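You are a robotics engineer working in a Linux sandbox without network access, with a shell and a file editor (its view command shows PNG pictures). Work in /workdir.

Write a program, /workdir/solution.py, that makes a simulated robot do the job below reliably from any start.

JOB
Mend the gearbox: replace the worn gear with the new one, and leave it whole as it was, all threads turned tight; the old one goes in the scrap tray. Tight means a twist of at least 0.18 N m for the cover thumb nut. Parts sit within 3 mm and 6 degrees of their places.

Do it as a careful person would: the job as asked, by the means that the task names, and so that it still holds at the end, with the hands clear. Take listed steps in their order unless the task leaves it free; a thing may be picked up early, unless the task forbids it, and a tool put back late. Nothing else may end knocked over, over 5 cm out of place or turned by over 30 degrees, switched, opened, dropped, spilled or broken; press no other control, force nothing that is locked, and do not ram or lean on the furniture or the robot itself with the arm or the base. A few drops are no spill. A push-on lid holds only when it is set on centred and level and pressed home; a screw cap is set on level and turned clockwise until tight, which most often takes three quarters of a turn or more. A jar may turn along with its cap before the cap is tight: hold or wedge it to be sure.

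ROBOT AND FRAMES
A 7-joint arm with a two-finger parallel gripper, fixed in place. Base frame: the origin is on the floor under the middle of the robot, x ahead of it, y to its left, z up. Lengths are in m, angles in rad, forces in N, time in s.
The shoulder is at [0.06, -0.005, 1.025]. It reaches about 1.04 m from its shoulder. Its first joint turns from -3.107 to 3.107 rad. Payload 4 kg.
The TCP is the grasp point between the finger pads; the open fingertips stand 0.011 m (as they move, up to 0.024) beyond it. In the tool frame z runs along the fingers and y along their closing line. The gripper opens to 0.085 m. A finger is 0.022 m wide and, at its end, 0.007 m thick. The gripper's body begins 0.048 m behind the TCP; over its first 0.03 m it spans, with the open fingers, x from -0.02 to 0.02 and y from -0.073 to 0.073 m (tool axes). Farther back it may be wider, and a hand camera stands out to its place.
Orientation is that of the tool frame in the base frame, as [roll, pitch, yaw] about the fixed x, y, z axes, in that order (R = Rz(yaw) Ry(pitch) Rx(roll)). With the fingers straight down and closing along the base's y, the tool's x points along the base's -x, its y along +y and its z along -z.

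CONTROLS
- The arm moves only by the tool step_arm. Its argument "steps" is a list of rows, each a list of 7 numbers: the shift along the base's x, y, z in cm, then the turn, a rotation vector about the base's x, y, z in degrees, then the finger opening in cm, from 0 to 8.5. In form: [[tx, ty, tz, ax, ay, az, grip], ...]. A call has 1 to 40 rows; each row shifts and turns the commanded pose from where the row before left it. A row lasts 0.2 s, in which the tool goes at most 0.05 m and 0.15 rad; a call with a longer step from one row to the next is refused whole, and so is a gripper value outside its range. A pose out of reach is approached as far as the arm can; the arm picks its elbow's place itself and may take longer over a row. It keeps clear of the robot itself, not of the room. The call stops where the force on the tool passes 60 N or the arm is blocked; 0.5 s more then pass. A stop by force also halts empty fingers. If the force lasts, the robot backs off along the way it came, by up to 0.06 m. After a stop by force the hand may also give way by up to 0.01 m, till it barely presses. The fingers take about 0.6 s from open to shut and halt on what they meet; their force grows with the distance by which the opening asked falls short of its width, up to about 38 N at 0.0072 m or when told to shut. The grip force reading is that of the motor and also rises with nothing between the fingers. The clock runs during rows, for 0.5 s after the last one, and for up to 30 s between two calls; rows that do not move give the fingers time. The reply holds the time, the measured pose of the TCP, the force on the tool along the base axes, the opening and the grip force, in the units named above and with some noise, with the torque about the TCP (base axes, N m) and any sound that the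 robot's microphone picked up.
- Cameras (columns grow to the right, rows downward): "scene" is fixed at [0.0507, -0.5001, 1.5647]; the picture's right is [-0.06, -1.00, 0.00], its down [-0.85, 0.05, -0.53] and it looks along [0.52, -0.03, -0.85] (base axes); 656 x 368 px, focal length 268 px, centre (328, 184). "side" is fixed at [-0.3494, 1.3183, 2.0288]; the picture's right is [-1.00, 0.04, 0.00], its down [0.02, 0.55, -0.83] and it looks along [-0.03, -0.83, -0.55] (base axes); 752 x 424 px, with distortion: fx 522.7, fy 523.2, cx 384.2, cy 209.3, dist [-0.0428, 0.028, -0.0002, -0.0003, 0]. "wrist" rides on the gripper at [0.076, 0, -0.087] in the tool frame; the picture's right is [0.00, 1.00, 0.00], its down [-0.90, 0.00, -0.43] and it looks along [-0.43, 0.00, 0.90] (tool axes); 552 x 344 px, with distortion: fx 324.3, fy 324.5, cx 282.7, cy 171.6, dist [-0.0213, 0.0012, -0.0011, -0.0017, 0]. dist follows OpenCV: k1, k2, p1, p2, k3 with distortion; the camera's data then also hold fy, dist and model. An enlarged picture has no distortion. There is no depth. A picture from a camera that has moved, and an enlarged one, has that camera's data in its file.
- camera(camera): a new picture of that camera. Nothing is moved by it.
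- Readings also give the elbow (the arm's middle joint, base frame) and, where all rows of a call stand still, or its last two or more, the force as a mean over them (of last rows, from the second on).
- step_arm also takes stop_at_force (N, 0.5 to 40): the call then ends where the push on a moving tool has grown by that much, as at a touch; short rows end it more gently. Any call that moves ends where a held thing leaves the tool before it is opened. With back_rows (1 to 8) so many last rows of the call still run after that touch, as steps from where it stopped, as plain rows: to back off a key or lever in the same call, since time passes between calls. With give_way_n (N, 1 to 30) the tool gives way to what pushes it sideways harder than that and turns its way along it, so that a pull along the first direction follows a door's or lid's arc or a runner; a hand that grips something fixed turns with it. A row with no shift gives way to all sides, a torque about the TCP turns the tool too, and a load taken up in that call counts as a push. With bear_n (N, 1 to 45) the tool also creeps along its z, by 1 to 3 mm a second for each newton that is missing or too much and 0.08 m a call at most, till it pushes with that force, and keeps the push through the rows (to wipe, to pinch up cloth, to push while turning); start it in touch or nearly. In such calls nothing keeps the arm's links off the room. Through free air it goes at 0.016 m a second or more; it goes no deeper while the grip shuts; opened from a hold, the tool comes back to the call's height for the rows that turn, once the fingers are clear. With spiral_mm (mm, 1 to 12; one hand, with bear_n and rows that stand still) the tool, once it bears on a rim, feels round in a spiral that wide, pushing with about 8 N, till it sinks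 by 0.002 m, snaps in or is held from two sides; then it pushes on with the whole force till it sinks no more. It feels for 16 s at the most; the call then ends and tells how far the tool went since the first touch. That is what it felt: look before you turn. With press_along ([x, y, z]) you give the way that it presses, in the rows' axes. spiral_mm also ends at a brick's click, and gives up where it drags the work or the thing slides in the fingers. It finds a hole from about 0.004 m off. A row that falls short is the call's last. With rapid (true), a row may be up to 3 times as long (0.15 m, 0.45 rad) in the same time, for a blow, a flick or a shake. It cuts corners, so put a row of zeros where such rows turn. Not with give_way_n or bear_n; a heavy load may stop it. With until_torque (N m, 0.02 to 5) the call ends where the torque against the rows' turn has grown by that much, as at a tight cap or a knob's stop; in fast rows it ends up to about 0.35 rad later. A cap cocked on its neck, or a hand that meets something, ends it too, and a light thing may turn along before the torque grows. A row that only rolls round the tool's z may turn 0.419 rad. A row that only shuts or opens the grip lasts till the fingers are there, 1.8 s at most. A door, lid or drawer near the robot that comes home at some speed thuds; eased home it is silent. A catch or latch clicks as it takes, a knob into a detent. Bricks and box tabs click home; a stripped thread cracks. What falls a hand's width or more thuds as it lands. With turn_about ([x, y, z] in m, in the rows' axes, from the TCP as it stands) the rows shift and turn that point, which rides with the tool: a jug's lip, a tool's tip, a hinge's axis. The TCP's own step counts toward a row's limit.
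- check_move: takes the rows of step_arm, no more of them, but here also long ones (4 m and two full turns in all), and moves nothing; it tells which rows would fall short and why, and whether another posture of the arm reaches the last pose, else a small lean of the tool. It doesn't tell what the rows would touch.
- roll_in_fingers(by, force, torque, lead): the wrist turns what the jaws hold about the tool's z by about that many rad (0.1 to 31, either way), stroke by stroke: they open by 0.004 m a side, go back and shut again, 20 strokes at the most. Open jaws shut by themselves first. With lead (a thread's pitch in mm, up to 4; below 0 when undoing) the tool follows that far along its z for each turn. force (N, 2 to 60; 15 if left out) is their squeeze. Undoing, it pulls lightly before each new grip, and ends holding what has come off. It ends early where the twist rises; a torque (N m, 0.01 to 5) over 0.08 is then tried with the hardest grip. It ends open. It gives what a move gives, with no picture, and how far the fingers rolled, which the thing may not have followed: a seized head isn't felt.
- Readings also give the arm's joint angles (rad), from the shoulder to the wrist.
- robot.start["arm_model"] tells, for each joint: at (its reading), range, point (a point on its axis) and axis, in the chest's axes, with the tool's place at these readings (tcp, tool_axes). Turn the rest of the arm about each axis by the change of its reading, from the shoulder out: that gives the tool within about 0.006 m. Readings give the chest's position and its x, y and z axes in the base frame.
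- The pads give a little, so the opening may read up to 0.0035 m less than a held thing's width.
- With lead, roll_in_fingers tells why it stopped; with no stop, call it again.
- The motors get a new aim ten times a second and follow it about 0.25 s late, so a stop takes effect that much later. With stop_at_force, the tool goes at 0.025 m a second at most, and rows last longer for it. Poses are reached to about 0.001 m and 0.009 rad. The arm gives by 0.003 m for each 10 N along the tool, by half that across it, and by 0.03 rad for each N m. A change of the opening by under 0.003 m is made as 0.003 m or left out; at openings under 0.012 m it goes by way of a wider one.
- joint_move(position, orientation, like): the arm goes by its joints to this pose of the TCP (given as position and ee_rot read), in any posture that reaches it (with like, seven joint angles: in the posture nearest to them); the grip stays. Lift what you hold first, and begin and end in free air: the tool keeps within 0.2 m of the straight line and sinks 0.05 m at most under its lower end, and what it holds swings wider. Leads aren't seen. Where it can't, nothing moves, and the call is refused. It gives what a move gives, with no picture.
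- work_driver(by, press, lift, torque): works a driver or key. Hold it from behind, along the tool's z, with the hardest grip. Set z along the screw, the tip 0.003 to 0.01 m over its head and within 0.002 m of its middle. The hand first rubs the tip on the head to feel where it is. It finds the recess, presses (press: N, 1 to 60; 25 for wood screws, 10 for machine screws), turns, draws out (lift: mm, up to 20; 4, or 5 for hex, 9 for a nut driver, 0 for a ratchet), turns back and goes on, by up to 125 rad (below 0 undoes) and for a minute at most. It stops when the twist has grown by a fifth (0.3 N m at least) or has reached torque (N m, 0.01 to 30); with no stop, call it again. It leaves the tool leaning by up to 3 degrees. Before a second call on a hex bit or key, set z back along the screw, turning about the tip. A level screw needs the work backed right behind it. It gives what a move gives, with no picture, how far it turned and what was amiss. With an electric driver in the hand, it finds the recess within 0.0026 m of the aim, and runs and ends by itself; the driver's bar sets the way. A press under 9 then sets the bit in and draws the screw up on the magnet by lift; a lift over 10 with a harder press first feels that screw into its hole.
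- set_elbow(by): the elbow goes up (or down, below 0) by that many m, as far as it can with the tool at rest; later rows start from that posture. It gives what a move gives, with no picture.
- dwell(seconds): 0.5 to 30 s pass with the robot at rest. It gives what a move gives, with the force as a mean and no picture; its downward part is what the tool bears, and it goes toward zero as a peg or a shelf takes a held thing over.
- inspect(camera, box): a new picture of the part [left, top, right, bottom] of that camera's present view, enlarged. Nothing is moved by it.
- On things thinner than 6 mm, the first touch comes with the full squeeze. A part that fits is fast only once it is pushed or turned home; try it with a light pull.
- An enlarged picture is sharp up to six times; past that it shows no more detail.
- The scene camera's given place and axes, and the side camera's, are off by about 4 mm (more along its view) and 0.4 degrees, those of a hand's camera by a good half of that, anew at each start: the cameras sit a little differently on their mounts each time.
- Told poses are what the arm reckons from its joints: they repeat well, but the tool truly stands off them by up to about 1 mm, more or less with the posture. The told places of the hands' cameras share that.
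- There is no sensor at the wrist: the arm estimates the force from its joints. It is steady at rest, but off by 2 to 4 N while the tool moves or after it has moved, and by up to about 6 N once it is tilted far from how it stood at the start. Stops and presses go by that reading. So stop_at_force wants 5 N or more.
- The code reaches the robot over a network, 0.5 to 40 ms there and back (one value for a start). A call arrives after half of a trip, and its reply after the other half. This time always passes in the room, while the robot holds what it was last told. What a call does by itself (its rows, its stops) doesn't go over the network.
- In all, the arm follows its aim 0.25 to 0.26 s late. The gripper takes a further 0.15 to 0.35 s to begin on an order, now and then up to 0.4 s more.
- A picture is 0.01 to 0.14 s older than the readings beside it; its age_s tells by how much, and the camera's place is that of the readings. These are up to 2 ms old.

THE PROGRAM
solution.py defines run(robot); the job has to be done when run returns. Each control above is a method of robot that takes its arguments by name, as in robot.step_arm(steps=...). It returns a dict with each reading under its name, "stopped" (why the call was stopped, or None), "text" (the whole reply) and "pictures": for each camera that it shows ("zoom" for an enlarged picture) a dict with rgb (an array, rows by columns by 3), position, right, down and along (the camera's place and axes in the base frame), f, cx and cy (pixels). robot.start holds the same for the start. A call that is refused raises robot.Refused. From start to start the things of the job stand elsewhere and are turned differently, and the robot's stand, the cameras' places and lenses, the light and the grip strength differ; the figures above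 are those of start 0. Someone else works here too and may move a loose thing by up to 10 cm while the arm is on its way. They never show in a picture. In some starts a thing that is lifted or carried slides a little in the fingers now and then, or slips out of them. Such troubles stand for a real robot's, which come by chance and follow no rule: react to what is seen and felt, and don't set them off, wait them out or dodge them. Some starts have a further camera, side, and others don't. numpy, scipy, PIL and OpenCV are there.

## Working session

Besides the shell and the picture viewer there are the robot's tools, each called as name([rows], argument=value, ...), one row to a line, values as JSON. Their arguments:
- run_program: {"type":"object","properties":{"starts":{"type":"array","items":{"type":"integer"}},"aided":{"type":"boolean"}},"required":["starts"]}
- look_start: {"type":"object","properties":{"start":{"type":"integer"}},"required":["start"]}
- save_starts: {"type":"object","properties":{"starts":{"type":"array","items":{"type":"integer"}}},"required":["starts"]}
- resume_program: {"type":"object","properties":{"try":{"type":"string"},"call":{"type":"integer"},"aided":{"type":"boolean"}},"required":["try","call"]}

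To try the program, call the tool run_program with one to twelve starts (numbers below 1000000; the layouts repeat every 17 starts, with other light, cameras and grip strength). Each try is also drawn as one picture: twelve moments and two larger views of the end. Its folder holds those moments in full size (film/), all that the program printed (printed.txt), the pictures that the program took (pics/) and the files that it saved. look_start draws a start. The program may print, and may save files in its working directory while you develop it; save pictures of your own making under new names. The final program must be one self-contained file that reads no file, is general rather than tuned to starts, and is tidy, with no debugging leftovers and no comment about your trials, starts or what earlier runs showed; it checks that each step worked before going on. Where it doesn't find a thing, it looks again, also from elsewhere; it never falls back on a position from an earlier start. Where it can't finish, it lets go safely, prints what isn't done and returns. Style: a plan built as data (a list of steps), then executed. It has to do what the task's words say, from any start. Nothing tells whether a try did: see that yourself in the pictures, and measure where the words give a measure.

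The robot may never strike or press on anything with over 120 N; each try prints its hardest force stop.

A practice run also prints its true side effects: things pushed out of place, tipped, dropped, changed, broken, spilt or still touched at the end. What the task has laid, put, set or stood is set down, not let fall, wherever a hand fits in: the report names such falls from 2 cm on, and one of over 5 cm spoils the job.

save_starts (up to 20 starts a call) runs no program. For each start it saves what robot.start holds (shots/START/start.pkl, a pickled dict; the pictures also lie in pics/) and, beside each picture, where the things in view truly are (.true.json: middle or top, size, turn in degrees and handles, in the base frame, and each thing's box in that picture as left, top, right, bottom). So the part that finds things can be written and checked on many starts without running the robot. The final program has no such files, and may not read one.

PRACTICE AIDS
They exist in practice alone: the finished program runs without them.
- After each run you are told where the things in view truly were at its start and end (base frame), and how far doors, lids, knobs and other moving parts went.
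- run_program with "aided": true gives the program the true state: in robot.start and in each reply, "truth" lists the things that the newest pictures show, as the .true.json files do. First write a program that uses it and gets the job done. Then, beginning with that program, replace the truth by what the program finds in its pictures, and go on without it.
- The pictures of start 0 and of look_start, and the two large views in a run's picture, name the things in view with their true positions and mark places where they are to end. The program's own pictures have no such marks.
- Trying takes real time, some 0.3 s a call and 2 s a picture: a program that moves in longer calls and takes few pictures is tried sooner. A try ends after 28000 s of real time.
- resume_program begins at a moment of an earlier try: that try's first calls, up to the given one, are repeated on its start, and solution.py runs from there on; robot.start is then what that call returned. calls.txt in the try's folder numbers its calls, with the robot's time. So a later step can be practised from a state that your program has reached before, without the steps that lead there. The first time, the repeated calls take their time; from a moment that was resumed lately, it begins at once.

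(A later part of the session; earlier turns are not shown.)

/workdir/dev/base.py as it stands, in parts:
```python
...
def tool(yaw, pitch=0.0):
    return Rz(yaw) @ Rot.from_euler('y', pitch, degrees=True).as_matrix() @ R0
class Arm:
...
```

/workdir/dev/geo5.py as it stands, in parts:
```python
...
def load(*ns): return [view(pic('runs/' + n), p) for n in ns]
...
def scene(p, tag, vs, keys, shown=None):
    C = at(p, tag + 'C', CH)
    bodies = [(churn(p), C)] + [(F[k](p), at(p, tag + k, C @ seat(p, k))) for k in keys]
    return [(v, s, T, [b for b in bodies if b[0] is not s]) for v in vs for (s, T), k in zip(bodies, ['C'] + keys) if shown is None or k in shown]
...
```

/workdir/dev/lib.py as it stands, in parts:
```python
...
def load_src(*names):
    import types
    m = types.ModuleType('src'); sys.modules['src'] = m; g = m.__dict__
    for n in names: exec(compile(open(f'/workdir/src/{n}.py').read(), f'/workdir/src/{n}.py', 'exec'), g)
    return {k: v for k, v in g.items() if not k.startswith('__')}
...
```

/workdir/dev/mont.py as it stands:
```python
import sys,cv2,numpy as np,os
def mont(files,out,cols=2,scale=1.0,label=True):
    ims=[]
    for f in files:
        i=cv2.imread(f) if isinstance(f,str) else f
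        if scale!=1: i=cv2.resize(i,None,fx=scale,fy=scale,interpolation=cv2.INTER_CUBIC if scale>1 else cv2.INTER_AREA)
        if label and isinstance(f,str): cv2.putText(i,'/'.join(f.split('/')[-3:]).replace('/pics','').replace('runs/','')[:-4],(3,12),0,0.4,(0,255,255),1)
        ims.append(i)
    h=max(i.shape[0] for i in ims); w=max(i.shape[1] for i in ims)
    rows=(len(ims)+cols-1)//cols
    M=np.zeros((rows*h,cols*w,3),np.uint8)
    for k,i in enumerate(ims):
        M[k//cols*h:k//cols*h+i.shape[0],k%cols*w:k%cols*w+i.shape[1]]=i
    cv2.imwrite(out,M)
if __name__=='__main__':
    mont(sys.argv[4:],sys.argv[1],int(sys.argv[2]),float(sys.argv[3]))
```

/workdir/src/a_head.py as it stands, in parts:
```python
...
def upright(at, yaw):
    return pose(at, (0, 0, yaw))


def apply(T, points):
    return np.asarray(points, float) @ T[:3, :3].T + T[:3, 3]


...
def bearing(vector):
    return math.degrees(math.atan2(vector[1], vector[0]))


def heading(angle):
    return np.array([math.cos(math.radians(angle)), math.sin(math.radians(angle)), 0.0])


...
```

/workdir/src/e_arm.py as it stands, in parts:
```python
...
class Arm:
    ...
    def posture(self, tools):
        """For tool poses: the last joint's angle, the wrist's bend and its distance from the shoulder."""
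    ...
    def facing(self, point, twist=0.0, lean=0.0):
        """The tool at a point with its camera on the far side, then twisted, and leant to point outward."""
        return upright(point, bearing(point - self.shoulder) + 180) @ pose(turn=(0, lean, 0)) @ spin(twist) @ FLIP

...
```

```bash
cd /workdir; for r in 016 017 018; do echo "== $r"; cut -c1-200 runs/${r}_start0/printed.txt | grep -v "^ *truth" | wc -l; done; sed -n '/^def run/,$p' runs/017_start0/solution.py; cut -c1-170 runs/017_start0/printed.txt | head -90
```

```text
== 016
37
== 017
20
== 018
80
def run(robot):
    a = Arm(robot); a.g = 0
    a.go(g=2.6, still=2); dz(a, 0.05); tr(zoom(a, L(0.0, 0.0, 0.9), 0.06, 'cover_on'), 'gear cover', 'cream churn')
    a.go(L(0.1402, -0.0996, 0.98), tool(90), g=4.0); a.go(L(0.1402, -0.0996, 0.80), tool(0)); a.go(L(0.1402, -0.0996, 0.777), v=0.01, still=1); a.go(g=0); rep(a, 'nut')
    a.go([*a.p[:2], 0.96]); a.go(L(0.0335, -0.0565, 0.96), tool(135)); a.go(R=tool(270))
    print(a.last["joints allow a turn about the tool's z of"])
    tr(zoom(a, a.p - [0, 0, 0.02], 0.03, 'nut_hand'), 'nut', 'cream churn')
    for dx in (0.003, 0.0015, 0):
        probe(a, 0.0335 + dx, -0.0565, 0.936, 0.930, 270, f'nut {dx}')
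        tr(zoom(a, a.p - [0, 0, 0.02], 0.03, f'nut_{dx}'), 'nut', 'cream churn')
    for k in range(7):
        turn(a, -45); tr(zoom(a, a.p - [0, 0, 0.02], 0.03), 'nut') if k in (0, 3, 6) else 0
    for k in range(4):
        a.go(g=3.4); turn(a, 315, lead=0); a.go(g=0); turn(a, -315, until_torque=0.12)
        tr(zoom(a, a.p - [0, 0, 0.02], 0.03, f'nut_s{k}'), 'nut', 'cream churn')
   truth ice cream churn [ -0.5  -1.4 827. ] -135.0 0 [0.748, 0.906]
   truth clear gear cover [  3.8  -5.6 907. ] -136.0 0 [0.896, 0.919]
nut [ 142.9 -101.6  771.6] [-3.4 -0.5 -5.4] [0.37 0.25 0.78] F [1.4, -2.5, 3.1] T [0.23, 0.18, -0.07] o 0.0269 37.4 t 643.4  []
[6.109, -1.047]
   truth ice cream churn [ -0.5  -1.4 827. ] -135.0 0 [0.748, 0.906]
   truth cover thumb nut [-139.8 -129.3  756. ] 94.0 0 [0.748, 0.764]
   truth cover thumb nut [ 39.1 -56.5 939. ] -91.0 1 [0.931, 0.947]
nut 0.003 [ 39.  -58.6 930.1] [0. 0. 0.] [0. 0. 0.] F [2.4, -0.7, 4.6] T [0.18, 0.45, -0.1] o 0.0269 37.4 t 656.3 stopped in row 4: the force on the tool changed by as mu
   truth ice cream churn [ -0.5  -1.4 827. ] -135.0 0 [0.748, 0.906]
   truth cover thumb nut [-139.8 -129.3  756. ] 94.0 0 [0.748, 0.764]
   truth cover thumb nut [ 40.5 -56.5 914. ] -91.0 1 [0.906, 0.923]
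nut 0.0015 [ 35.  -56.5 930. ] [0. 0. 0.] [0. 0. 0.] F [0.3, 0.4, 5.3] T [0.06, 0.02, -0.17] o 0.0269 37.7 t 660.0 stopped in row 7: the force on the tool changed by as m
   truth ice cream churn [ -0.5  -1.4 827. ] -135.0 0 [0.748, 0.906]
   truth cover thumb nut [-139.8 -129.3  756. ] 94.0 0 [0.748, 0.764]
   truth cover thumb nut [ 37.  -54.4 915. ] -91.0 1 [0.906, 0.923]
nut 0 [ 33.4 -56.  930. ] [0. 0. 0.] [0. 0. 0.] F [0.1, -1.7, 4.1] T [0.24, -0.09, -0.03] o 0.0269 38.1 t 663.8 stopped in row 7: the force on the tool changed by as much
   truth ice cream churn [ -0.5  -1.4 827. ] -135.0 0 [0.748, 0.906]
   truth cover thumb nut [-139.8 -129.3  756. ] 94.0 0 [0.748, 0.764]
   truth cover thumb nut [ 35.6 -54.4 914. ] -91.0 0 [0.906, 0.923]
turn -45 yaw 224.8 err -0.38 z 0.9292 F [3.7, 1.6, 2.2] Tz -0.03 o 0.0269  []
   truth cover thumb nut [-139.8 -129.3  756. ] 94.0 0 [0.748, 0.764]
   truth cover thumb nut [ 34.2 -55.8 914. ] -137.0 0 [0.906, 0.922]
turn -45 yaw 179.8 err -0.41 z 0.9291 F [6.8, -3.5, -0.8] Tz 0.08 o 0.0269  []
turn -45 yaw 134.7 err -0.5 z 0.929 F [4.2, -6.0, -2.9] Tz 0.01 o 0.0269  []
turn -45 yaw 89.9 err -0.31 z 0.929 F [2.6, -3.5, -2.8] Tz -0.2 o 0.0269  []
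   truth cover thumb nut [-139.8 -129.3  756. ] 94.0 0 [0.748, 0.764]
   truth cover thumb nut [ 34.2 -55.8 913. ] 88.0 0 [0.905, 0.921]
turn -45 yaw 44.7 err -0.46 z 0.9288 F [0.4, -4.1, -3.5] Tz 0.03 o 0.0269  []
turn -45 yaw 359.7 err -0.5 z 0.9288 F [-3.1, 1.0, -0.7] Tz -0.04 o 0.0269  []
turn -45 yaw 314.6 err -0.6 z 0.9287 F [-4.1, 2.7, 0.0] Tz -0.01 o 0.0269  []
   truth cover thumb nut [-139.8 -129.3  756. ] 94.0 0 [0.748, 0.764]
   truth cover thumb nut [ 34.2 -55.8 913. ] -48.0 0 [0.905, 0.921]
turn 315 yaw 270.1 err -0.06 z 0.9289 F [0.8, -1.1, 4.8] Tz -0.23 o 0.0346  []
turn -315 yaw 244.1 err 0.0 z 0.9292 F [1.3, 1.5, 2.1] Tz -0.08 o 0.0269 stopped in row 3: the torque grew by the amount asked; the commanded p []
   truth ice cream churn [  0.2  -2.1 827. ] -135.0 0 [0.748, 0.906]
   truth cover thumb nut [-139.8 -129.3  756. ] 94.0 0 [0.748, 0.764]
   truth cover thumb nut [ 34.2 -55.8 913. ] -74.0 0 [0.905, 0.921]
turn 315 yaw 344.5 err 145.38 z 0.9291 F [0.3, -3.0, 3.1] Tz -0.16 o 0.0346  []
turn -315 yaw 320.8 err 0.0 z 0.9294 F [1.2, 0.6, 4.5] Tz -0.09 o 0.025 stopped in row 2: the torque grew by the amount asked; the commanded p []
   truth ice cream churn [  0.2  -2.1 827. ] -135.0 0 [0.748, 0.906]
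   truth cover thumb nut [-139.8 -129.3  756. ] 94.0 0 [0.748, 0.764]
   truth cover thumb nut [ 34.2 -55.8 913. ] -106.0 0 [0.905, 0.921]
turn 315 yaw 345.1 err 69.29 z 0.9285 F [0.7, 0.1, 2.2] Tz -0.01 o 0.0339  []
turn -315 yaw 324.9 err 0.0 z 0.9289 F [1.8, -1.0, 0.8] Tz -0.21 o 0.0269 stopped in row 2: the torque grew by the amount asked; the commanded p []
   truth ice cream churn [  0.2  -2.1 827. ] -135.0 0 [0.748, 0.906]
   truth cover thumb nut [-139.8 -129.3  756. ] 94.0 0 [0.748, 0.764]
   truth cover thumb nut [ 34.2 -55.8 913. ] -126.0 0 [0.905, 0.921]
turn 315 yaw 345.0 err 65.11 z 0.9287 F [2.5, -1.9, 4.3] Tz -0.07 o 0.0336  []
turn -315 yaw 213.4 err 0.0 z 0.9285 F [2.0, -0.5, 4.3] Tz 0.02 o 0.025 stopped in row 8: the torque grew by the amount asked; the commanded p []
   truth ice cream churn [  0.2  -2.1 827. ] -135.0 0 [0.748, 0.906]
   truth cover thumb nut [-139.8 -129.3  756. ] 94.0 0 [0.748, 0.764]
   truth cover thumb nut [ 34.2 -55.8 912. ] 102.0 0 [0.904, 0.92]
```

```bash
cd /workdir; sed -n '/^def run/,$p' runs/018_start0/solution.py; cut -c1-150 runs/018_start0/printed.txt | sed 's/err [^ ]* //; s/ \[\]$//' | head -80; tail -5 runs/018_start0/calls.txt; ls runs/018_start0
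```

```text
def run(robot):
    a = Arm(robot); a.g = 0
    a.go(g=2.6, still=2); dz(a, 0.05); fix(a)
    nut(a, 0.1402, -0.0996, 0, 0.0342, -0.0558)
    for k in range(30):
        turn(a, -10, rate=5)
        if k % 3 == 2: where(a, 'nut', a.p - [0, 0, 0.02])
    twist(a)
    a.go([*a.p[:2], 0.98]); a.go(R=tool(100))
    P, _ = where(a, 'cream churn', L(0, 0, 0.85)); s = P + Rz(_) @ [-0.0615, -0.012, 0]; s = loc(s)/1000
    nut(a, -0.1398, -0.1293, 250, s[0], s[1])
    a.go(g=3.4); turn(a, -100, lead=0)
    r = a.last = robot.roll_in_fingers(by=8, torque=0.3, lead=1.0); a.sync(); print(r['text']); a.g = r['opening']*100
    where(a, 'nut', a.p - [0, 0, 0.02])
    a.go([*a.p[:2], 0.98]); a.go(R=tool(100))
    P, pyaw = where(a, 'pinion', L(0.03, 0.035, 0.9)); px, py, _ = loc(P)/1000
    a.go(L(0.1655, -0.04, 0.98), tool(45), g=4.5); a.go(L(0.1655, -0.04, 0.80)); fix(a); a.go(L(0.1655, -0.04, 0.774), v=0.01, still=1); a.go(g=0); rep(a, 'collar')
    a.go([*a.p[:2], 0.98]); a.go(L(px, py, 0.98))
    for dx in (0.002, 0.001):
        probe(a, px + dx, py, 0.945, 0.927, 45, f'collar {dx}'); where(a, 'collar', a.p - [0, 0, 0.02])
    if a.p[2] > 0.93: spiral(a, px + 0.001, py, a.p[2], 45, 'collar')
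    a.go(g=4.5, still=2); a.go([*a.p[:2], 0.98]); where(a, 'collar', L(0.03, 0.035, 0.9))
    a.go(L(-0.1703, 0, 0.98), tool(135), g=4.0); a.go(L(-0.1703, 0, 0.80)); fix(a); a.go(L(-0.1703, 0, 0.7735), v=0.01, still=1); a.go(g=0); rep(a, 'crank')
    a.go([*a.p[:2], 0.985]); a.go(L(px, py, 0.985), tool(45))
    _, pyaw = where(a, 'pinion', L(0.03, 0.035, 0.92)); zoom(a, a.p - [0, 0, 0.02], 0.04, 'crank_hand'); where(a, 'crank', a.p)
    for dx, dyaw in ((0.001, 0), (0, 8), (0, 4), (0, 0)):
        probe(a, px + dx, py, 0.957, 0.9385, pyaw + 181 + dyaw, f'crank {dx} {dyaw}'); where(a, 'crank', a.p); where(a, 'pinion', a.p)
    if a.p[2] > 0.942: spiral(a, px, py, a.p[2], pyaw + 181, 'crank')
    a.go(R=tool(45)); where(a, 'crank', a.p)
    a.go(g=4.0, still=2); a.go([*a.p[:2], 0.99]); tr(zoom(a, L(0.03, 0.035, 0.92), 0.04, 'crank_on'), 'crank', 'pinion')
    a.go(L(0.165, 0.0203, 0.99)); a.go(L(0.165, 0.0203, 0.80)); fix(a); a.go(L(0.165, 0.0203, 0.7745), v=0.01, still=1); a.go(g=0); rep(a, 'cap')
    a.go([*a.p[:2], 0.99]); a.go(L(px, py, 0.99))
    for dx in (0.001, 0):
        probe(a, px + dx - 0.0005, py, 0.958, 0.951, 45, f'cap {dx}'); where(a, 'cap', a.p - [0, 0, 0.02])
    if a.p[2] > 0.954: spiral(a, px, py, a.p[2], 45, 'cap')
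    a.go(a.p - [0, 0, 0.012], v=0.002, stop_at_force=15); rep(a, 'press'); where(a, 'cap', a.p - [0, 0, 0.02])
    a.go(g=4.0, still=2); a.go([*a.p[:2], 1.0]); tr(zoom(a, L(0.0, 0.0, 0.9), 0.07, 'done'), '')
nut [140.6 -99.9 776.8] [-0.5 -0.1 -0.2] [0.18 0.04 0.21] F [1.0, -0.5, 3.4] T [0.17, 0.07, 0.03] o 0.0269 38.0 t 646.4 
nut on [ 33.5 -56.2 934.9] [0. 0. 0.] [0. 0. 0.] F [1.6, 2.3, -0.6] T [0.1, 0.18, -0.21] o 0.0262 38.2 t 659.6 stopped in row 4: the force on the tool
   truth ice cream churn [ -0.5  -2.8 827. ] -136.0 0 [0.748, 0.906]
   truth cover thumb nut [-139.8 -129.3  756. ] 94.0 0 [0.748, 0.764]
   truth cover thumb nut [ 32.8 -57.2 914. ] -91.0 0 [0.906, 0.922]
turn -315 yaw 325.1 z 0.9343 F [2.6, 0.2, -3.5] Tz -0.24 o 0.025 
turn -315 yaw 324.9 z 0.9348 F [-4.4, 4.9, 1.5] Tz -0.04 o 0.025 
turn -315 yaw 324.8 z 0.934 F [0.3, 0.6, 2.5] Tz -0.08 o 0.025 
turn -315 yaw 325.1 z 0.9331 F [0.5, 0.5, 5.3] Tz -0.15 o 0.025 
turn -315 yaw 325.1 z 0.9321 F [1.8, 0.2, 3.6] Tz -0.07 o 0.025 
   truth ice cream churn [  0.9  -2.8 827. ] -135.0 0 [0.748, 0.906]
   truth cover thumb nut [-139.8 -129.3  756. ] 94.0 0 [0.748, 0.764]
   truth cover thumb nut [ 34.9 -56.5 909. ] 123.0 0 [0.901, 0.917]
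turn -10 yaw 269.9 z 0.9321 F [1.7, -0.3, 1.7] Tz -0.13 o 0.025 
turn -10 yaw 260.0 z 0.932 F [2.5, 1.4, 4.8] Tz -0.13 o 0.025 
turn -10 yaw 250.0 z 0.932 F [-1.8, -1.3, 2.5] Tz -0.04 o 0.025 
   truth ice cream churn [  0.9  -2.8 827. ] -135.0 0 [0.748, 0.907]
   truth cover thumb nut [-139.8 -129.3  756. ] 94.0 0 [0.748, 0.764]
   truth cover thumb nut [ 34.9 -56.5 909. ] 93.0 0 [0.901, 0.917]
turn -10 yaw 240.2 z 0.932 F [-2.7, -0.4, 2.7] Tz -0.05 o 0.025 
turn -10 yaw 229.9 z 0.9319 F [-3.1, 1.0, 1.2] Tz 0.08 o 0.025 
turn -10 yaw 220.2 z 0.9318 F [-0.8, -0.4, 2.5] Tz -0.04 o 0.025 
   truth ice cream churn [  0.9  -2.8 827. ] -135.0 0 [0.748, 0.907]
   truth cover thumb nut [-139.8 -129.3  756. ] 94.0 0 [0.748, 0.764]
   truth cover thumb nut [ 34.9 -56.5 909. ] 63.0 0 [0.901, 0.917]
turn -10 yaw 210.0 z 0.9318 F [-3.2, -0.4, 2.8] Tz 0.12 o 0.025 
turn -10 yaw 199.9 z 0.9318 F [-2.1, -2.9, 3.0] Tz -0.07 o 0.025 
turn -10 yaw 190.1 z 0.9319 F [-2.5, 0.2, 3.1] Tz -0.1 o 0.025 
   truth ice cream churn [  0.9  -2.8 827. ] -135.0 0 [0.748, 0.907]
   truth cover thumb nut [-139.8 -129.3  756. ] 94.0 0 [0.748, 0.764]
   truth cover thumb nut [ 34.9 -56.5 909. ] 33.0 0 [0.901, 0.917]
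turn -10 yaw 180.2 z 0.9319 F [-3.2, 0.3, 0.9] Tz -0.09 o 0.025 
turn -10 yaw 170.0 z 0.9319 F [-1.6, 3.9, 4.8] Tz -0.1 o 0.025 
turn -10 yaw 160.0 z 0.9318 F [-0.3, 0.5, 4.1] Tz -0.12 o 0.025 
   truth ice cream churn [  0.2  -2.1 827. ] -135.0 0 [0.748, 0.906]
   truth cover thumb nut [-139.8 -129.3  756. ] 94.0 0 [0.748, 0.764]
   truth cover thumb nut [ 34.9 -56.5 909. ] 3.0 0 [0.901, 0.917]
turn -10 yaw 150.2 z 0.9315 F [-2.4, 0.8, 3.4] Tz -0.12 o 0.025 
turn -10 yaw 139.9 z 0.9315 F [-1.6, 1.0, 2.0] Tz -0.02 o 0.025 
turn -10 yaw 130.3 z 0.9314 F [-2.7, 1.9, 4.4] Tz 0.05 o 0.025 
   truth ice cream churn [  0.2  -2.1 827. ] -135.0 0 [0.748, 0.906]
   truth cover thumb nut [-139.8 -129.3  756. ] 94.0 0 [0.748, 0.764]
   truth cover thumb nut [ 34.9 -56.5 909. ] -27.0 0 [0.901, 0.917]
turn -10 yaw 120.5 z 0.9314 F [-3.1, 0.7, 4.0] Tz 0.09 o 0.025 
turn -10 yaw 110.4 z 0.9316 F [-2.7, 1.5, 2.5] Tz 0.24 o 0.0253 
turn -10 yaw 101.2 z 0.9316 F [-0.3, 1.1, 4.1] Tz 0.24 o 0.0253 
   truth ice cream churn [  0.2  -2.1 827. ] -135.0 0 [0.748, 0.906]
   truth cover thumb nut [-139.8 -129.3  756. ] 94.0 0 [0.748, 0.764]
   truth cover thumb nut [ 34.9 -56.5 909. ] -54.0 0 [0.901, 0.917]
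turn -10 yaw 90.5 z 0.9315 F [0.1, -1.3, 1.7] Tz 0.24 o 0.0262 
turn -10 yaw 80.4 z 0.9316 F [-0.3, 0.6, 3.6] Tz 0.26 o 0.0269 
turn -10 yaw 70.1 z 0.9316 F [-0.3, -0.1, 2.7] Tz 0.06 o 0.0262 
   truth ice cream churn [  0.2  -2.1 827. ] -135.0 0 [0.748, 0.906]
   truth cover thumb nut [-139.8 -129.3  756. ] 94.0 0 [0.748, 0.764]
   truth cover thumb nut [ 34.9 -56.5 909. ] -55.0 0 [0.901, 0.917]
turn -10 yaw 59.9 z 0.9318 F [-0.6, -0.4, 3.4] Tz -0.14 o 0.0253 
turn -10 yaw 51.1 z 0.9315 F [0.0, -0.7, 1.2] Tz 0.3 o 0.0256 
turn -10 yaw 40.4 z 0.9314 F [-0.7, -0.3, 0.9] Tz 0.19 o 0.0269 
   truth ice cream churn [  0.2  -2.1 827. ] -135.0 0 [0.748, 0.907]
   truth cover thumb nut [-139.8 -129.3  756. ] 94.0 0 [0.748, 0.764]
   truth cover thumb nut [ 34.9 -56.5 909. ] -56.0 0 [0.901, 0.917]
turn -10 yaw 30.1 z 0.9314 F [-0.5, 0.2, 3.4] Tz 0.1 o 0.0269 
turn -10 yaw 19.9 z 0.9315 F [0.6, 2.6, 2.1] Tz -0.1 o 0.0259 
turn -10 yaw 10.7 z 0.9317 F [0.2, 2.1, 3.5] Tz 0.33 o 0.0253 
   truth ice cream churn [  0.2  -2.1 827. ] -135.0 0 [0.748, 0.906]
   truth cover thumb nut [-139.8 -129.3  756. ] 94.0 0 [0.748, 0.764]
   truth cover thumb nut [ 34.9 -56.5 909. ] -56.0 0 [0.901, 0.917]
turn -10 yaw 0.6 z 0.9316 F [-0.6, 3.0, 2.5] Tz 0.41 o 0.0262 
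turn -10 yaw 350.4 z 0.9316 F [0.8, 2.3, 1.9] Tz 0.28 o 0.0269 
turn -10 yaw 340.1 z 0.9316 F [1.6, 1.0, 3.3] Tz -0.08 o 0.0269 
   truth ice cream churn [  0.2  -2.1 827. ] -135.0 0 [0.748, 0.906]
   truth cover thumb nut [-139.8 -129.3  756. ] 94.0 0 [0.748, 0.764]
   truth cover thumb nut [ 34.9 -56.5 909. ] -57.0 0 [0.901, 0.917]
   twist 0.05 -0.1 -0.15
   truth ice cream churn [  0.2  -2.1 827. ] -135.0 0 [0.748, 0.906]
nut [-139.4 -129.1  776.9] [-0.1 -0.4 -0.1] [-0.04 -0.12  0.2 ] F [2.1, -2.7, 2.8] T [0.38, 0.36, -0.11] o 0.025 37.4 t 769.2 
nut on [-61.6 -14.3 929.9] [0. 0. 0.] [0. 0. 0.] F [1.3, 0.5, 5.0] T [-0.2, 0.3, 0.02] o 0.0 25.6 t 782.5 stopped in row 7: the force on the tool chan
   truth ice cream churn [  0.2  -2.1 827. ] -135.0 0 [0.748, 0.906]
   truth cover thumb nut [-106.5 -115.9  756. ] -133.0 180 [0.748, 0.764]
   truth cover thumb nut [ 34.9 -56.5 909. ] -57.0 0 [0.901, 0.917]
610 948.2 s step_arm
611 948.2 s inspect
612 950.4 s step_arm
613 951.3 s step_arm
614 951.3 s inspect
calls.txt
crank_hand.json
crank_hand.png
crank_on.json
crank_on.png
done.json
done.png
film
film.png
pics
printed.txt
solution.py
```

```bash
cd /workdir; sed -n '/^def unscrew/,$p;' runs/009_start0/solution.py | head -60; sed -n '/^def run/,$p;' runs/009_start0/solution.py | head -40; cut -c1-150 runs/009_start0/printed.txt | grep -n "lift\|truth"; sed -n '/^def nut/,/^def run/p' runs/018_start0/solution.py; sed -n '/^def run/,$p' runs/019_start1/solution.py; cut -c1-170 runs/019_start1/printed.txt
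```

```text
def run(robot):
    a = Arm(robot); a.g = 4.0
    undo(a, 0.0335, -0.0551, 'nutB_hand')
    a.go(R=tool(135)); a.go(R=tool(45))
    putdown(a, 0.14, -0.10, 0.9315 - 0.901 + 0.748, 4.0, 'nut_table', 'thumb', R=tool(0))
    a.go(L(0, 0, 0.975), tool(45))
    undo(a, -0.0627, -0.0127, 'nutA_hand')
    putdown(a, -0.14, -0.13, 0.9315 - 0.901 + 0.748, 4.0, 'nutA_table', 'thumb', R=tool(250))
9:7 lift 0.8 -3.7 [ 0.23 -0.37 -0.5 ]
10:   truth cover thumb nut [-62.7 -12.7 909. ] -135.0 0 [0.901, 0.917]
11:   truth cover thumb nut [ 33.5 -55.1 913. ] -136.0 0 [0.905, 0.921]
13:8 lift 2.8 -1.8 [ 0.63 -0.07 -0.5 ]
14:   truth cover thumb nut [-62.7 -12.7 909. ] -135.0 0 [0.901, 0.917]
15:   truth cover thumb nut [ 33.5 -55.1 913. ] 45.0 0 [0.905, 0.921]
17:9 lift 3.1 1.1 [-0.47 -0.07  4.  ]
18:   truth cover thumb nut [-62.7 -12.7 909. ] -135.0 0 [0.901, 0.917]
19:   truth cover thumb nut [ 33.5 -55.1 918. ] -135.0 1 [0.91, 0.926]
20:   truth ice cream churn [-1.20e+00 -7.00e-01  8.27e+02] -135.0 0 [0.748, 0.906]
21:   truth cover thumb nut [-62.7 -12.7 909. ] -135.0 0 [0.901, 0.917]
22:   truth cover thumb nut [ 33.5 -55.1 938. ] -135.0 1 [0.93, 0.946]
25:   truth cover thumb nut [-62.7 -12.7 909. ] -135.0 0 [0.901, 0.917]
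26:   truth cover thumb nut [140.2 -99.6 756. ] 0.0 0 [0.748, 0.764]
35:7 lift 3.7 -0.2 [-0.28 -0.62  0.2 ]
36:   truth cover thumb nut [-62.7 -12.7 913. ] -131.0 0 [0.905, 0.921]
37:   truth cover thumb nut [140.2 -99.6 756. ] 0.0 0 [0.748, 0.764]
38:   truth ice cream churn [-5.00e-01 -1.40e+00  8.27e+02] -135.0 0 [0.748, 0.906]
39:   truth cover thumb nut [-62.  -13.4 913. ] -125.0 0 [0.905, 0.921]
40:   truth cover thumb nut [140.2 -99.6 756. ] 0.0 0 [0.748, 0.764]
43:   truth cover thumb nut [-62.  -13.4 913. ] -125.0 0 [0.905, 0.921]
44:   truth cover thumb nut [140.2 -99.6 756. ] 0.0 0 [0.748, 0.764]
def nut(a, x, y, yaw, sx, sy):
    a.go(L(x, y, 0.98), tool(100), g=4.0); a.go(L(x, y, 0.80), tool(yaw)); fix(a); a.go(L(x, y, 0.777), v=0.01, still=1); a.go(g=0); rep(a, 'nut')
    a.go([*a.p[:2], 0.96]); a.go(L(sx, sy, 0.96), tool(135)); a.go(R=tool(280))
    probe(a, sx, sy, 0.936, 0.930, 280, f'nut on')
    where(a, 'nut', a.p - [0, 0, 0.02])
    for k in range(5):
        turn(a, -315); a.go(g=3.4)
        if sx < 0: dz(a, 0.018)
        turn(a, 315, lead=0, quiet=True)
        if sx < 0: dz(a, -0.018)
        a.go(g=0)
    where(a, 'nut', a.p - [0, 0, 0.02])
def run(robot):
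def run(robot):
    global C0
    a = Arm(robot)
    C0 = np.array([*thing(robot.start, 'ice cream churn')[0]['centre'][:2], 0])
    a.go([*a.p[:2], max(a.p[2], 1.06)])
    yaw0 = (math.degrees(a.last['ee_rot'][2]) + 180 + 90) % 360 - 90
    a.go(L(0, -0.02, 1.06), tool((yaw0 + 135)/2)); a.go(R=tool(135), still=1)
    zoom(a, L(0, 0, 0.88), 1, 'far')
    a.go(L(0, 0, 0.99), still=1); zoom(a, L(0, 0, 0.88), 1, 'near_135')
    a.go(R=tool(225), still=1); zoom(a, L(0, 0, 0.88), 1, 'near_225')
    a.go(R=tool(135)); a.go(R=tool(45), still=1); r = zoom(a, L(0, 0, 0.88), 1, 'near_45')
    P = np.array(thing(r, 'black crank cap')[0]['centre']); px, py, _ = loc(P)/1000
    a.go(L(px, py, 0.99), g=4.0, still=1); zoom(a, P, 0.04, 'cap_before')
    a.go(L(px, py, 0.951), v=0.015); a.go(g=0); rep(a, 'cap')
    for k in range(9):
        dz(a, 0.012 if k == 0 else 0.003); rep(a, 'pull')
        if k in (0, 8): tr(zoom(a, a.p - [0, 0, 0.02], 0.04, f'pull{k}'), 'cap', 'pinion', 'crank', 'cream churn')
    a.go(L(px, py, 0.95), v=0.003, stop_at_force=5); rep(a, 'touch')
    for f in (12, 25, 40):
        a.last = robot.step_arm(steps=[[0]*7]*8, bear_n=f); a.sync(); rep(a, f'bear {f}')
        tr(zoom(a, a.p - [0, 0, 0.02], 0.04, f'bear{f}'), 'cap', 'pinion', 'crank')
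    a.go(g=4.0, still=2); a.go(L(px, py, 0.99)); tr(zoom(a, P, 0.04, 'after'), 'cap', 'pinion', 'crank', 'cream churn')
cap [ 28.4  34.9 950.8] [-0.4  0.2 -0.2] [ 0.05 -0.28  0.08] F [0.2, -0.8, 0.6] T [0.04, -0.19, -0.1] o 0.0209 32.4 t 22.6  []
pull [ 28.6  34.9 962.1] [-0.6  0.1 -0.9] [ 0.05 -0.12  0.13] F [1.4, -1.3, -0.1] T [0.03, 0.1, -0.11] o 0.0209 32.6 t 23.5  []
   truth ice cream churn [  0.   0. 827.] -135.0 0 [0.748, 0.906]
   truth brass drive pinion [ 29.7  35.4 908. ] -135.0 2 [0.873, 0.944]
   truth red churn crank [ -5.7  35.4 945. ] -135.0 3 [0.922, 0.969]
   truth black crank cap [ 28.3  35.4 944. ] -135.0 2 [0.936, 0.952]
pull [ 28.5  34.6 965.9] [-0.7  0.4 -0.1] [-0.03 -0.2   0.13] F [1.3, -1.2, -1.7] T [0.13, 0.05, -0.12] o 0.0209 32.6 t 24.2  []
pull [ 28.4  34.9 967. ] [-0.4  0.3 -2. ] [ 0.13 -0.2   0.13] F [1.3, -1.4, -5.0] T [0.1, 0.02, -0.13] o 0.0209 33.2 t 24.9  []
pull [ 28.5  35.  972.6] [-0.4  0.1  0.6] [ 0.05 -0.28  0.13] F [1.3, -0.7, 1.1] T [-0.04, 0.03, -0.13] o 0.0209 32.7 t 25.6  ['pop']
pull [ 28.5  34.9 974.9] [-0.5  0.2 -0.1] [ 0.05 -0.28  0.13] F [1.9, -0.8, -0.5] T [0.0, 0.14, -0.13] o 0.0209 32.8 t 26.4  []
pull [ 28.5  35.  978.6] [-0.4  0.1  0.6] [ 0.05 -0.28  0.13] F [0.8, -0.7, -0.9] T [0.04, -0.01, -0.15] o 0.0209 33.3 t 27.1  []
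pull [ 28.4  35.2 980.7] [-0.2  0.  -0.3] [ 0.05 -0.28  0.13] F [0.2, -0.3, -0.9] T [-0.05, -0.06, -0.11] o 0.0209 33.1 t 27.8  []
pull [ 28.4  35.1 983.9] [-0.2  0.1 -0.1] [ 0.05 -0.28  0.13] F [1.2, -0.7, -1.7] T [0.03, 0.09, -0.07] o 0.0209 33.0 t 28.5  []
pull [ 28.4  35.1 987.1] [-0.2  0.1  0.1] [ 0.05 -0.28  0.13] F [1.1, -0.4, -1.8] T [-0.09, 0.19, -0.02] o 0.0209 32.5 t 29.2  []
   truth ice cream churn [  0.   0. 827.] -135.0 0 [0.748, 0.906]
   truth brass drive pinion [ 29.   34.6 897. ] -124.0 2 [0.862, 0.932]
   truth red churn crank [ -5.7  28.3 932. ] -124.0 8 [0.905, 0.959]
   truth black crank cap [ 28.3  35.4 969. ] -135.0 2 [0.96, 0.977]
touch [ 28.2  35.1 952. ] [0. 0. 0.] [0. 0. 0.] F [1.6, -1.2, 1.9] T [0.06, 0.12, 0.0] o 0.0209 32.9 t 32.6 stopped in row 13: the force on the tool changed by as much  [
bear 12 [ 29.   35.5 951.8] [0. 0. 0.] [0. 0. 0.] F [0.3, -0.1, 12.4] T [0.12, 0.2, -0.06] o 0.0209 33.4 t 34.7  []
   truth brass drive pinion [ 29.7  35.4 897. ] -124.0 1 [0.862, 0.932]
   truth red churn crank [ -4.2  29.7 933. ] -124.0 6 [0.906, 0.959]
   truth black crank cap [ 29.   36.1 934. ] -135.0 2 [0.925, 0.942]
bear 25 [ 28.8  35.4 950.7] [0. 0. 0.] [0. 0. 0.] F [-3.2, 2.1, 24.9] T [0.2, 0.25, 0.0] o 0.0209 32.3 t 36.9  ['snap']
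   truth brass drive pinion [ 29.7  35.4 897. ] -124.0 2 [0.861, 0.932]
   truth red churn crank [ -4.2  29.7 934. ] -124.0 3 [0.911, 0.958]
   truth black crank cap [ 29.   36.1 932. ] -136.0 2 [0.924, 0.941]
bear 40 [ 28.8  35.6 947.1] [0. 0. 0.] [0. 0. 0.] F [-5.3, 3.5, 39.6] T [0.46, 0.21, -0.02] o 0.0211 32.7 t 39.0  []
   truth brass drive pinion [ 29.7  35.4 897. ] -124.0 2 [0.861, 0.932]
   truth red churn crank [ -4.2  29.7 935. ] -125.0 2 [0.912, 0.958]
   truth black crank cap [ 29.   36.1 932. ] -136.0 2 [0.924, 0.941]
   truth ice cream churn [  0.   0. 827.] -135.0 0 [0.748, 0.906]
   truth brass drive pinion [ 29.7  35.4 897. ] -124.0 2 [0.861, 0.932]
   truth red churn crank [ -4.9  29.  934. ] -124.0 3 [0.91, 0.958]
   truth black crank cap [ 28.3  35.4 933. ] -136.0 2 [0.924, 0.941]
```

```bash
cd /workdir; df -h . | tail -1; cat > dev/t_arm.py <<'E'
from lib import *
globals().update(load_src('a_head', 'b_solids', 'c_things', 'd_vision', 'e_arm'))
class Rob:
    def __init__(s, n): s.start = pickle.load(open(f'shots/{n}/start.pkl', 'rb'))
for n in range(17):
    r = Rob(n); a = Arm(r)
    T = json.load(open(glob.glob(f'shots/{n}/pics/*scene.true.json')[0]))
    T = T['things'] if isinstance(T, dict) else T
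    c = [t for t in T if 'ice' in t['name']][0]
    C = upright([*np.array(c['centre'][:2])*1000, 748], -135)
    print(n, np.array(a.posture(a.tool)), np.degrees(r.start['joint angles'])[[6,5]], apply(inv(C), a.shoulder), apply(inv(C), a.tool[:3,3]), list(r.start['pictures']))
p = apply(C, (0,0,200))
for t in (-120, 0, 90): print(t, np.array(a.posture(a.facing(p, t))), np.array(a.posture(a.facing(p, t, 20))), a.facing(p,t,20)[:3,2], heading(bearing(p-a.shoulder)))
print(sorted({t['name'] for t in T}))
print(T[0])
E
python dev/t_arm.py; ls runs/019_start1/pics | head -5; cat runs/019_start1/pics/$(ls runs/019_start1/pics | grep zoom.json | head -1)
```

```text
/dev/vda        252G  1.7G   80G   3% /
0 [-157.06   84.12  549.84] [-148.68   84.68] [ -54.38 -620.34  276.8 ] [-204.   -252.22  347.4 ] ['scene', 'wrist', 'side']
1 [-89.16  84.03 534.57] [-88.81  84.  ] [  -4.31 -619.5   276.9 ] [ 262.27 -359.85  350.7 ] ['scene', 'wrist', 'side']
2 [-153.56   86.67  571.2 ] [-146.28   86.97] [-104.65 -619.43  276.6 ] [-236.81 -223.09  356.7 ] ['scene', 'wrist', 'side']
3 [-85.95  91.91 568.61] [-83.08  92.02] [-104.79 -619.43  276.6 ] [ 178.83 -373.    394.  ] ['scene', 'wrist', 'side']
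4 [-114.84   84.56  570.77] [-110.01   84.91] [-103.94 -519.72  276.8 ] [  43.84 -114.83  341.9 ] ['scene', 'wrist', 'side']
5 [-100.32   86.26  536.88] [-99.98  86.17] [  -4.81 -669.77  276.8 ] [ 200.04 -372.72  364.5 ] ['scene', 'wrist', 'side']
6 [-122.89  100.53  586.59] [-120.21  100.61] [ -54.31 -569.36  276.8 ] [  15.84 -235.61  445.1 ] ['scene', 'wrist', 'side']
7 [-155.91   98.86  568.33] [-155.21   98.89] [  45.18 -619.35  277.1 ] [ -69.58 -319.47  436.2 ] ['scene', 'wrist', 'side']
8 [-127.58   95.49  562.26] [-127.31   95.4 ] [-104.09 -519.72  276.8 ] [ -60.53 -185.69  417.4 ] ['scene', 'wrist', 'side']
9 [-113.06   86.09  528.91] [-112.82   86.17] [  45.4  -619.28  277.  ] [ 175.43 -296.07  365.6 ] ['scene', 'wrist', 'side']
10 [-97.25 100.3  597.39] [-94.08 100.38] [  45.82 -519.86  276.8 ] [ 268.98 -231.93  440.9 ] ['scene', 'wrist', 'side']
11 [-155.05   86.47  563.09] [-147.31   86.92] [ -54.52 -620.2   276.8 ] [-194.03 -240.27  358.7 ] ['scene', 'wrist', 'side']
12 [-164.69   99.21  568.37] [-164.1    99.18] [  -4.88 -519.79  276.8 ] [-162.42 -243.46  438.3 ] ['scene', 'wrist', 'side']
13 [-83.28  88.31 555.52] [-82.91  88.29] [-104.58 -569.86  276.8 ] [ 193.11 -335.81  373.3 ] ['scene', 'wrist', 'side']
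14 [-88.06  86.16 543.96] [-87.78  86.17] [-154.08 -619.35  277.  ] [ 118.23 -363.59  362.7 ] ['scene', 'wrist', 'side']
15 [-137.54   90.37  596.66] [-131.89   90.7 ] [ -54.31 -569.22  276.8 ] [ -74.39 -130.39  370.7 ] ['scene', 'wrist', 'side']
16 [-177.24   94.16  545.33] [149.2 101.7] [  -4.38 -619.43  276.7 ] [-217.44 -384.74  411.4 ] ['scene', 'wrist', 'side']
-120 [-120.     80.43  661.74] [-120.     44.04  556.44] [ 0.24 -0.24 -0.94] [ 0.7  -0.71  0.  ]
0 [ -0.    80.43 661.74] [ -0.    44.04 556.44] [ 0.24 -0.24 -0.94] [ 0.7  -0.71  0.  ]
90 [ 90.    80.43 661.74] [ 90.    44.04 556.44] [ 0.24 -0.24 -0.94] [ 0.7  -0.71  0.  ]
['black crank cap', 'brass drive pinion', 'clear gear cover', 'cover thumb nut', 'green double gear', 'ice cream churn', 'icream scrap', 'new gear', 'orange spacer collar', 'red churn crank', 'worn gear']
{'name': 'ice cream churn', 'centre': [0.495, -0.441, 0.827], 'size': [0.18, 0.18, 0.158], 'yaw': -135.0, 'tilt': 0, 'foot_top_z': [0.748, 0.906], 'box': [422, 234, 490, 294]}
000_scene.json
000_scene.png
000_side.json
000_side.png
000_wrist.json
{"position": [0.5328, -0.4794, 1.1467], "right": [-0.7072, -0.707, -0.0026], "down": [-0.6384, 0.6372, 0.4318], "along": [-0.3037, 0.3071, -0.902], "f": 317.2, "cx": 281.3, "cy": 172.2, "age_s": 0.045}
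```

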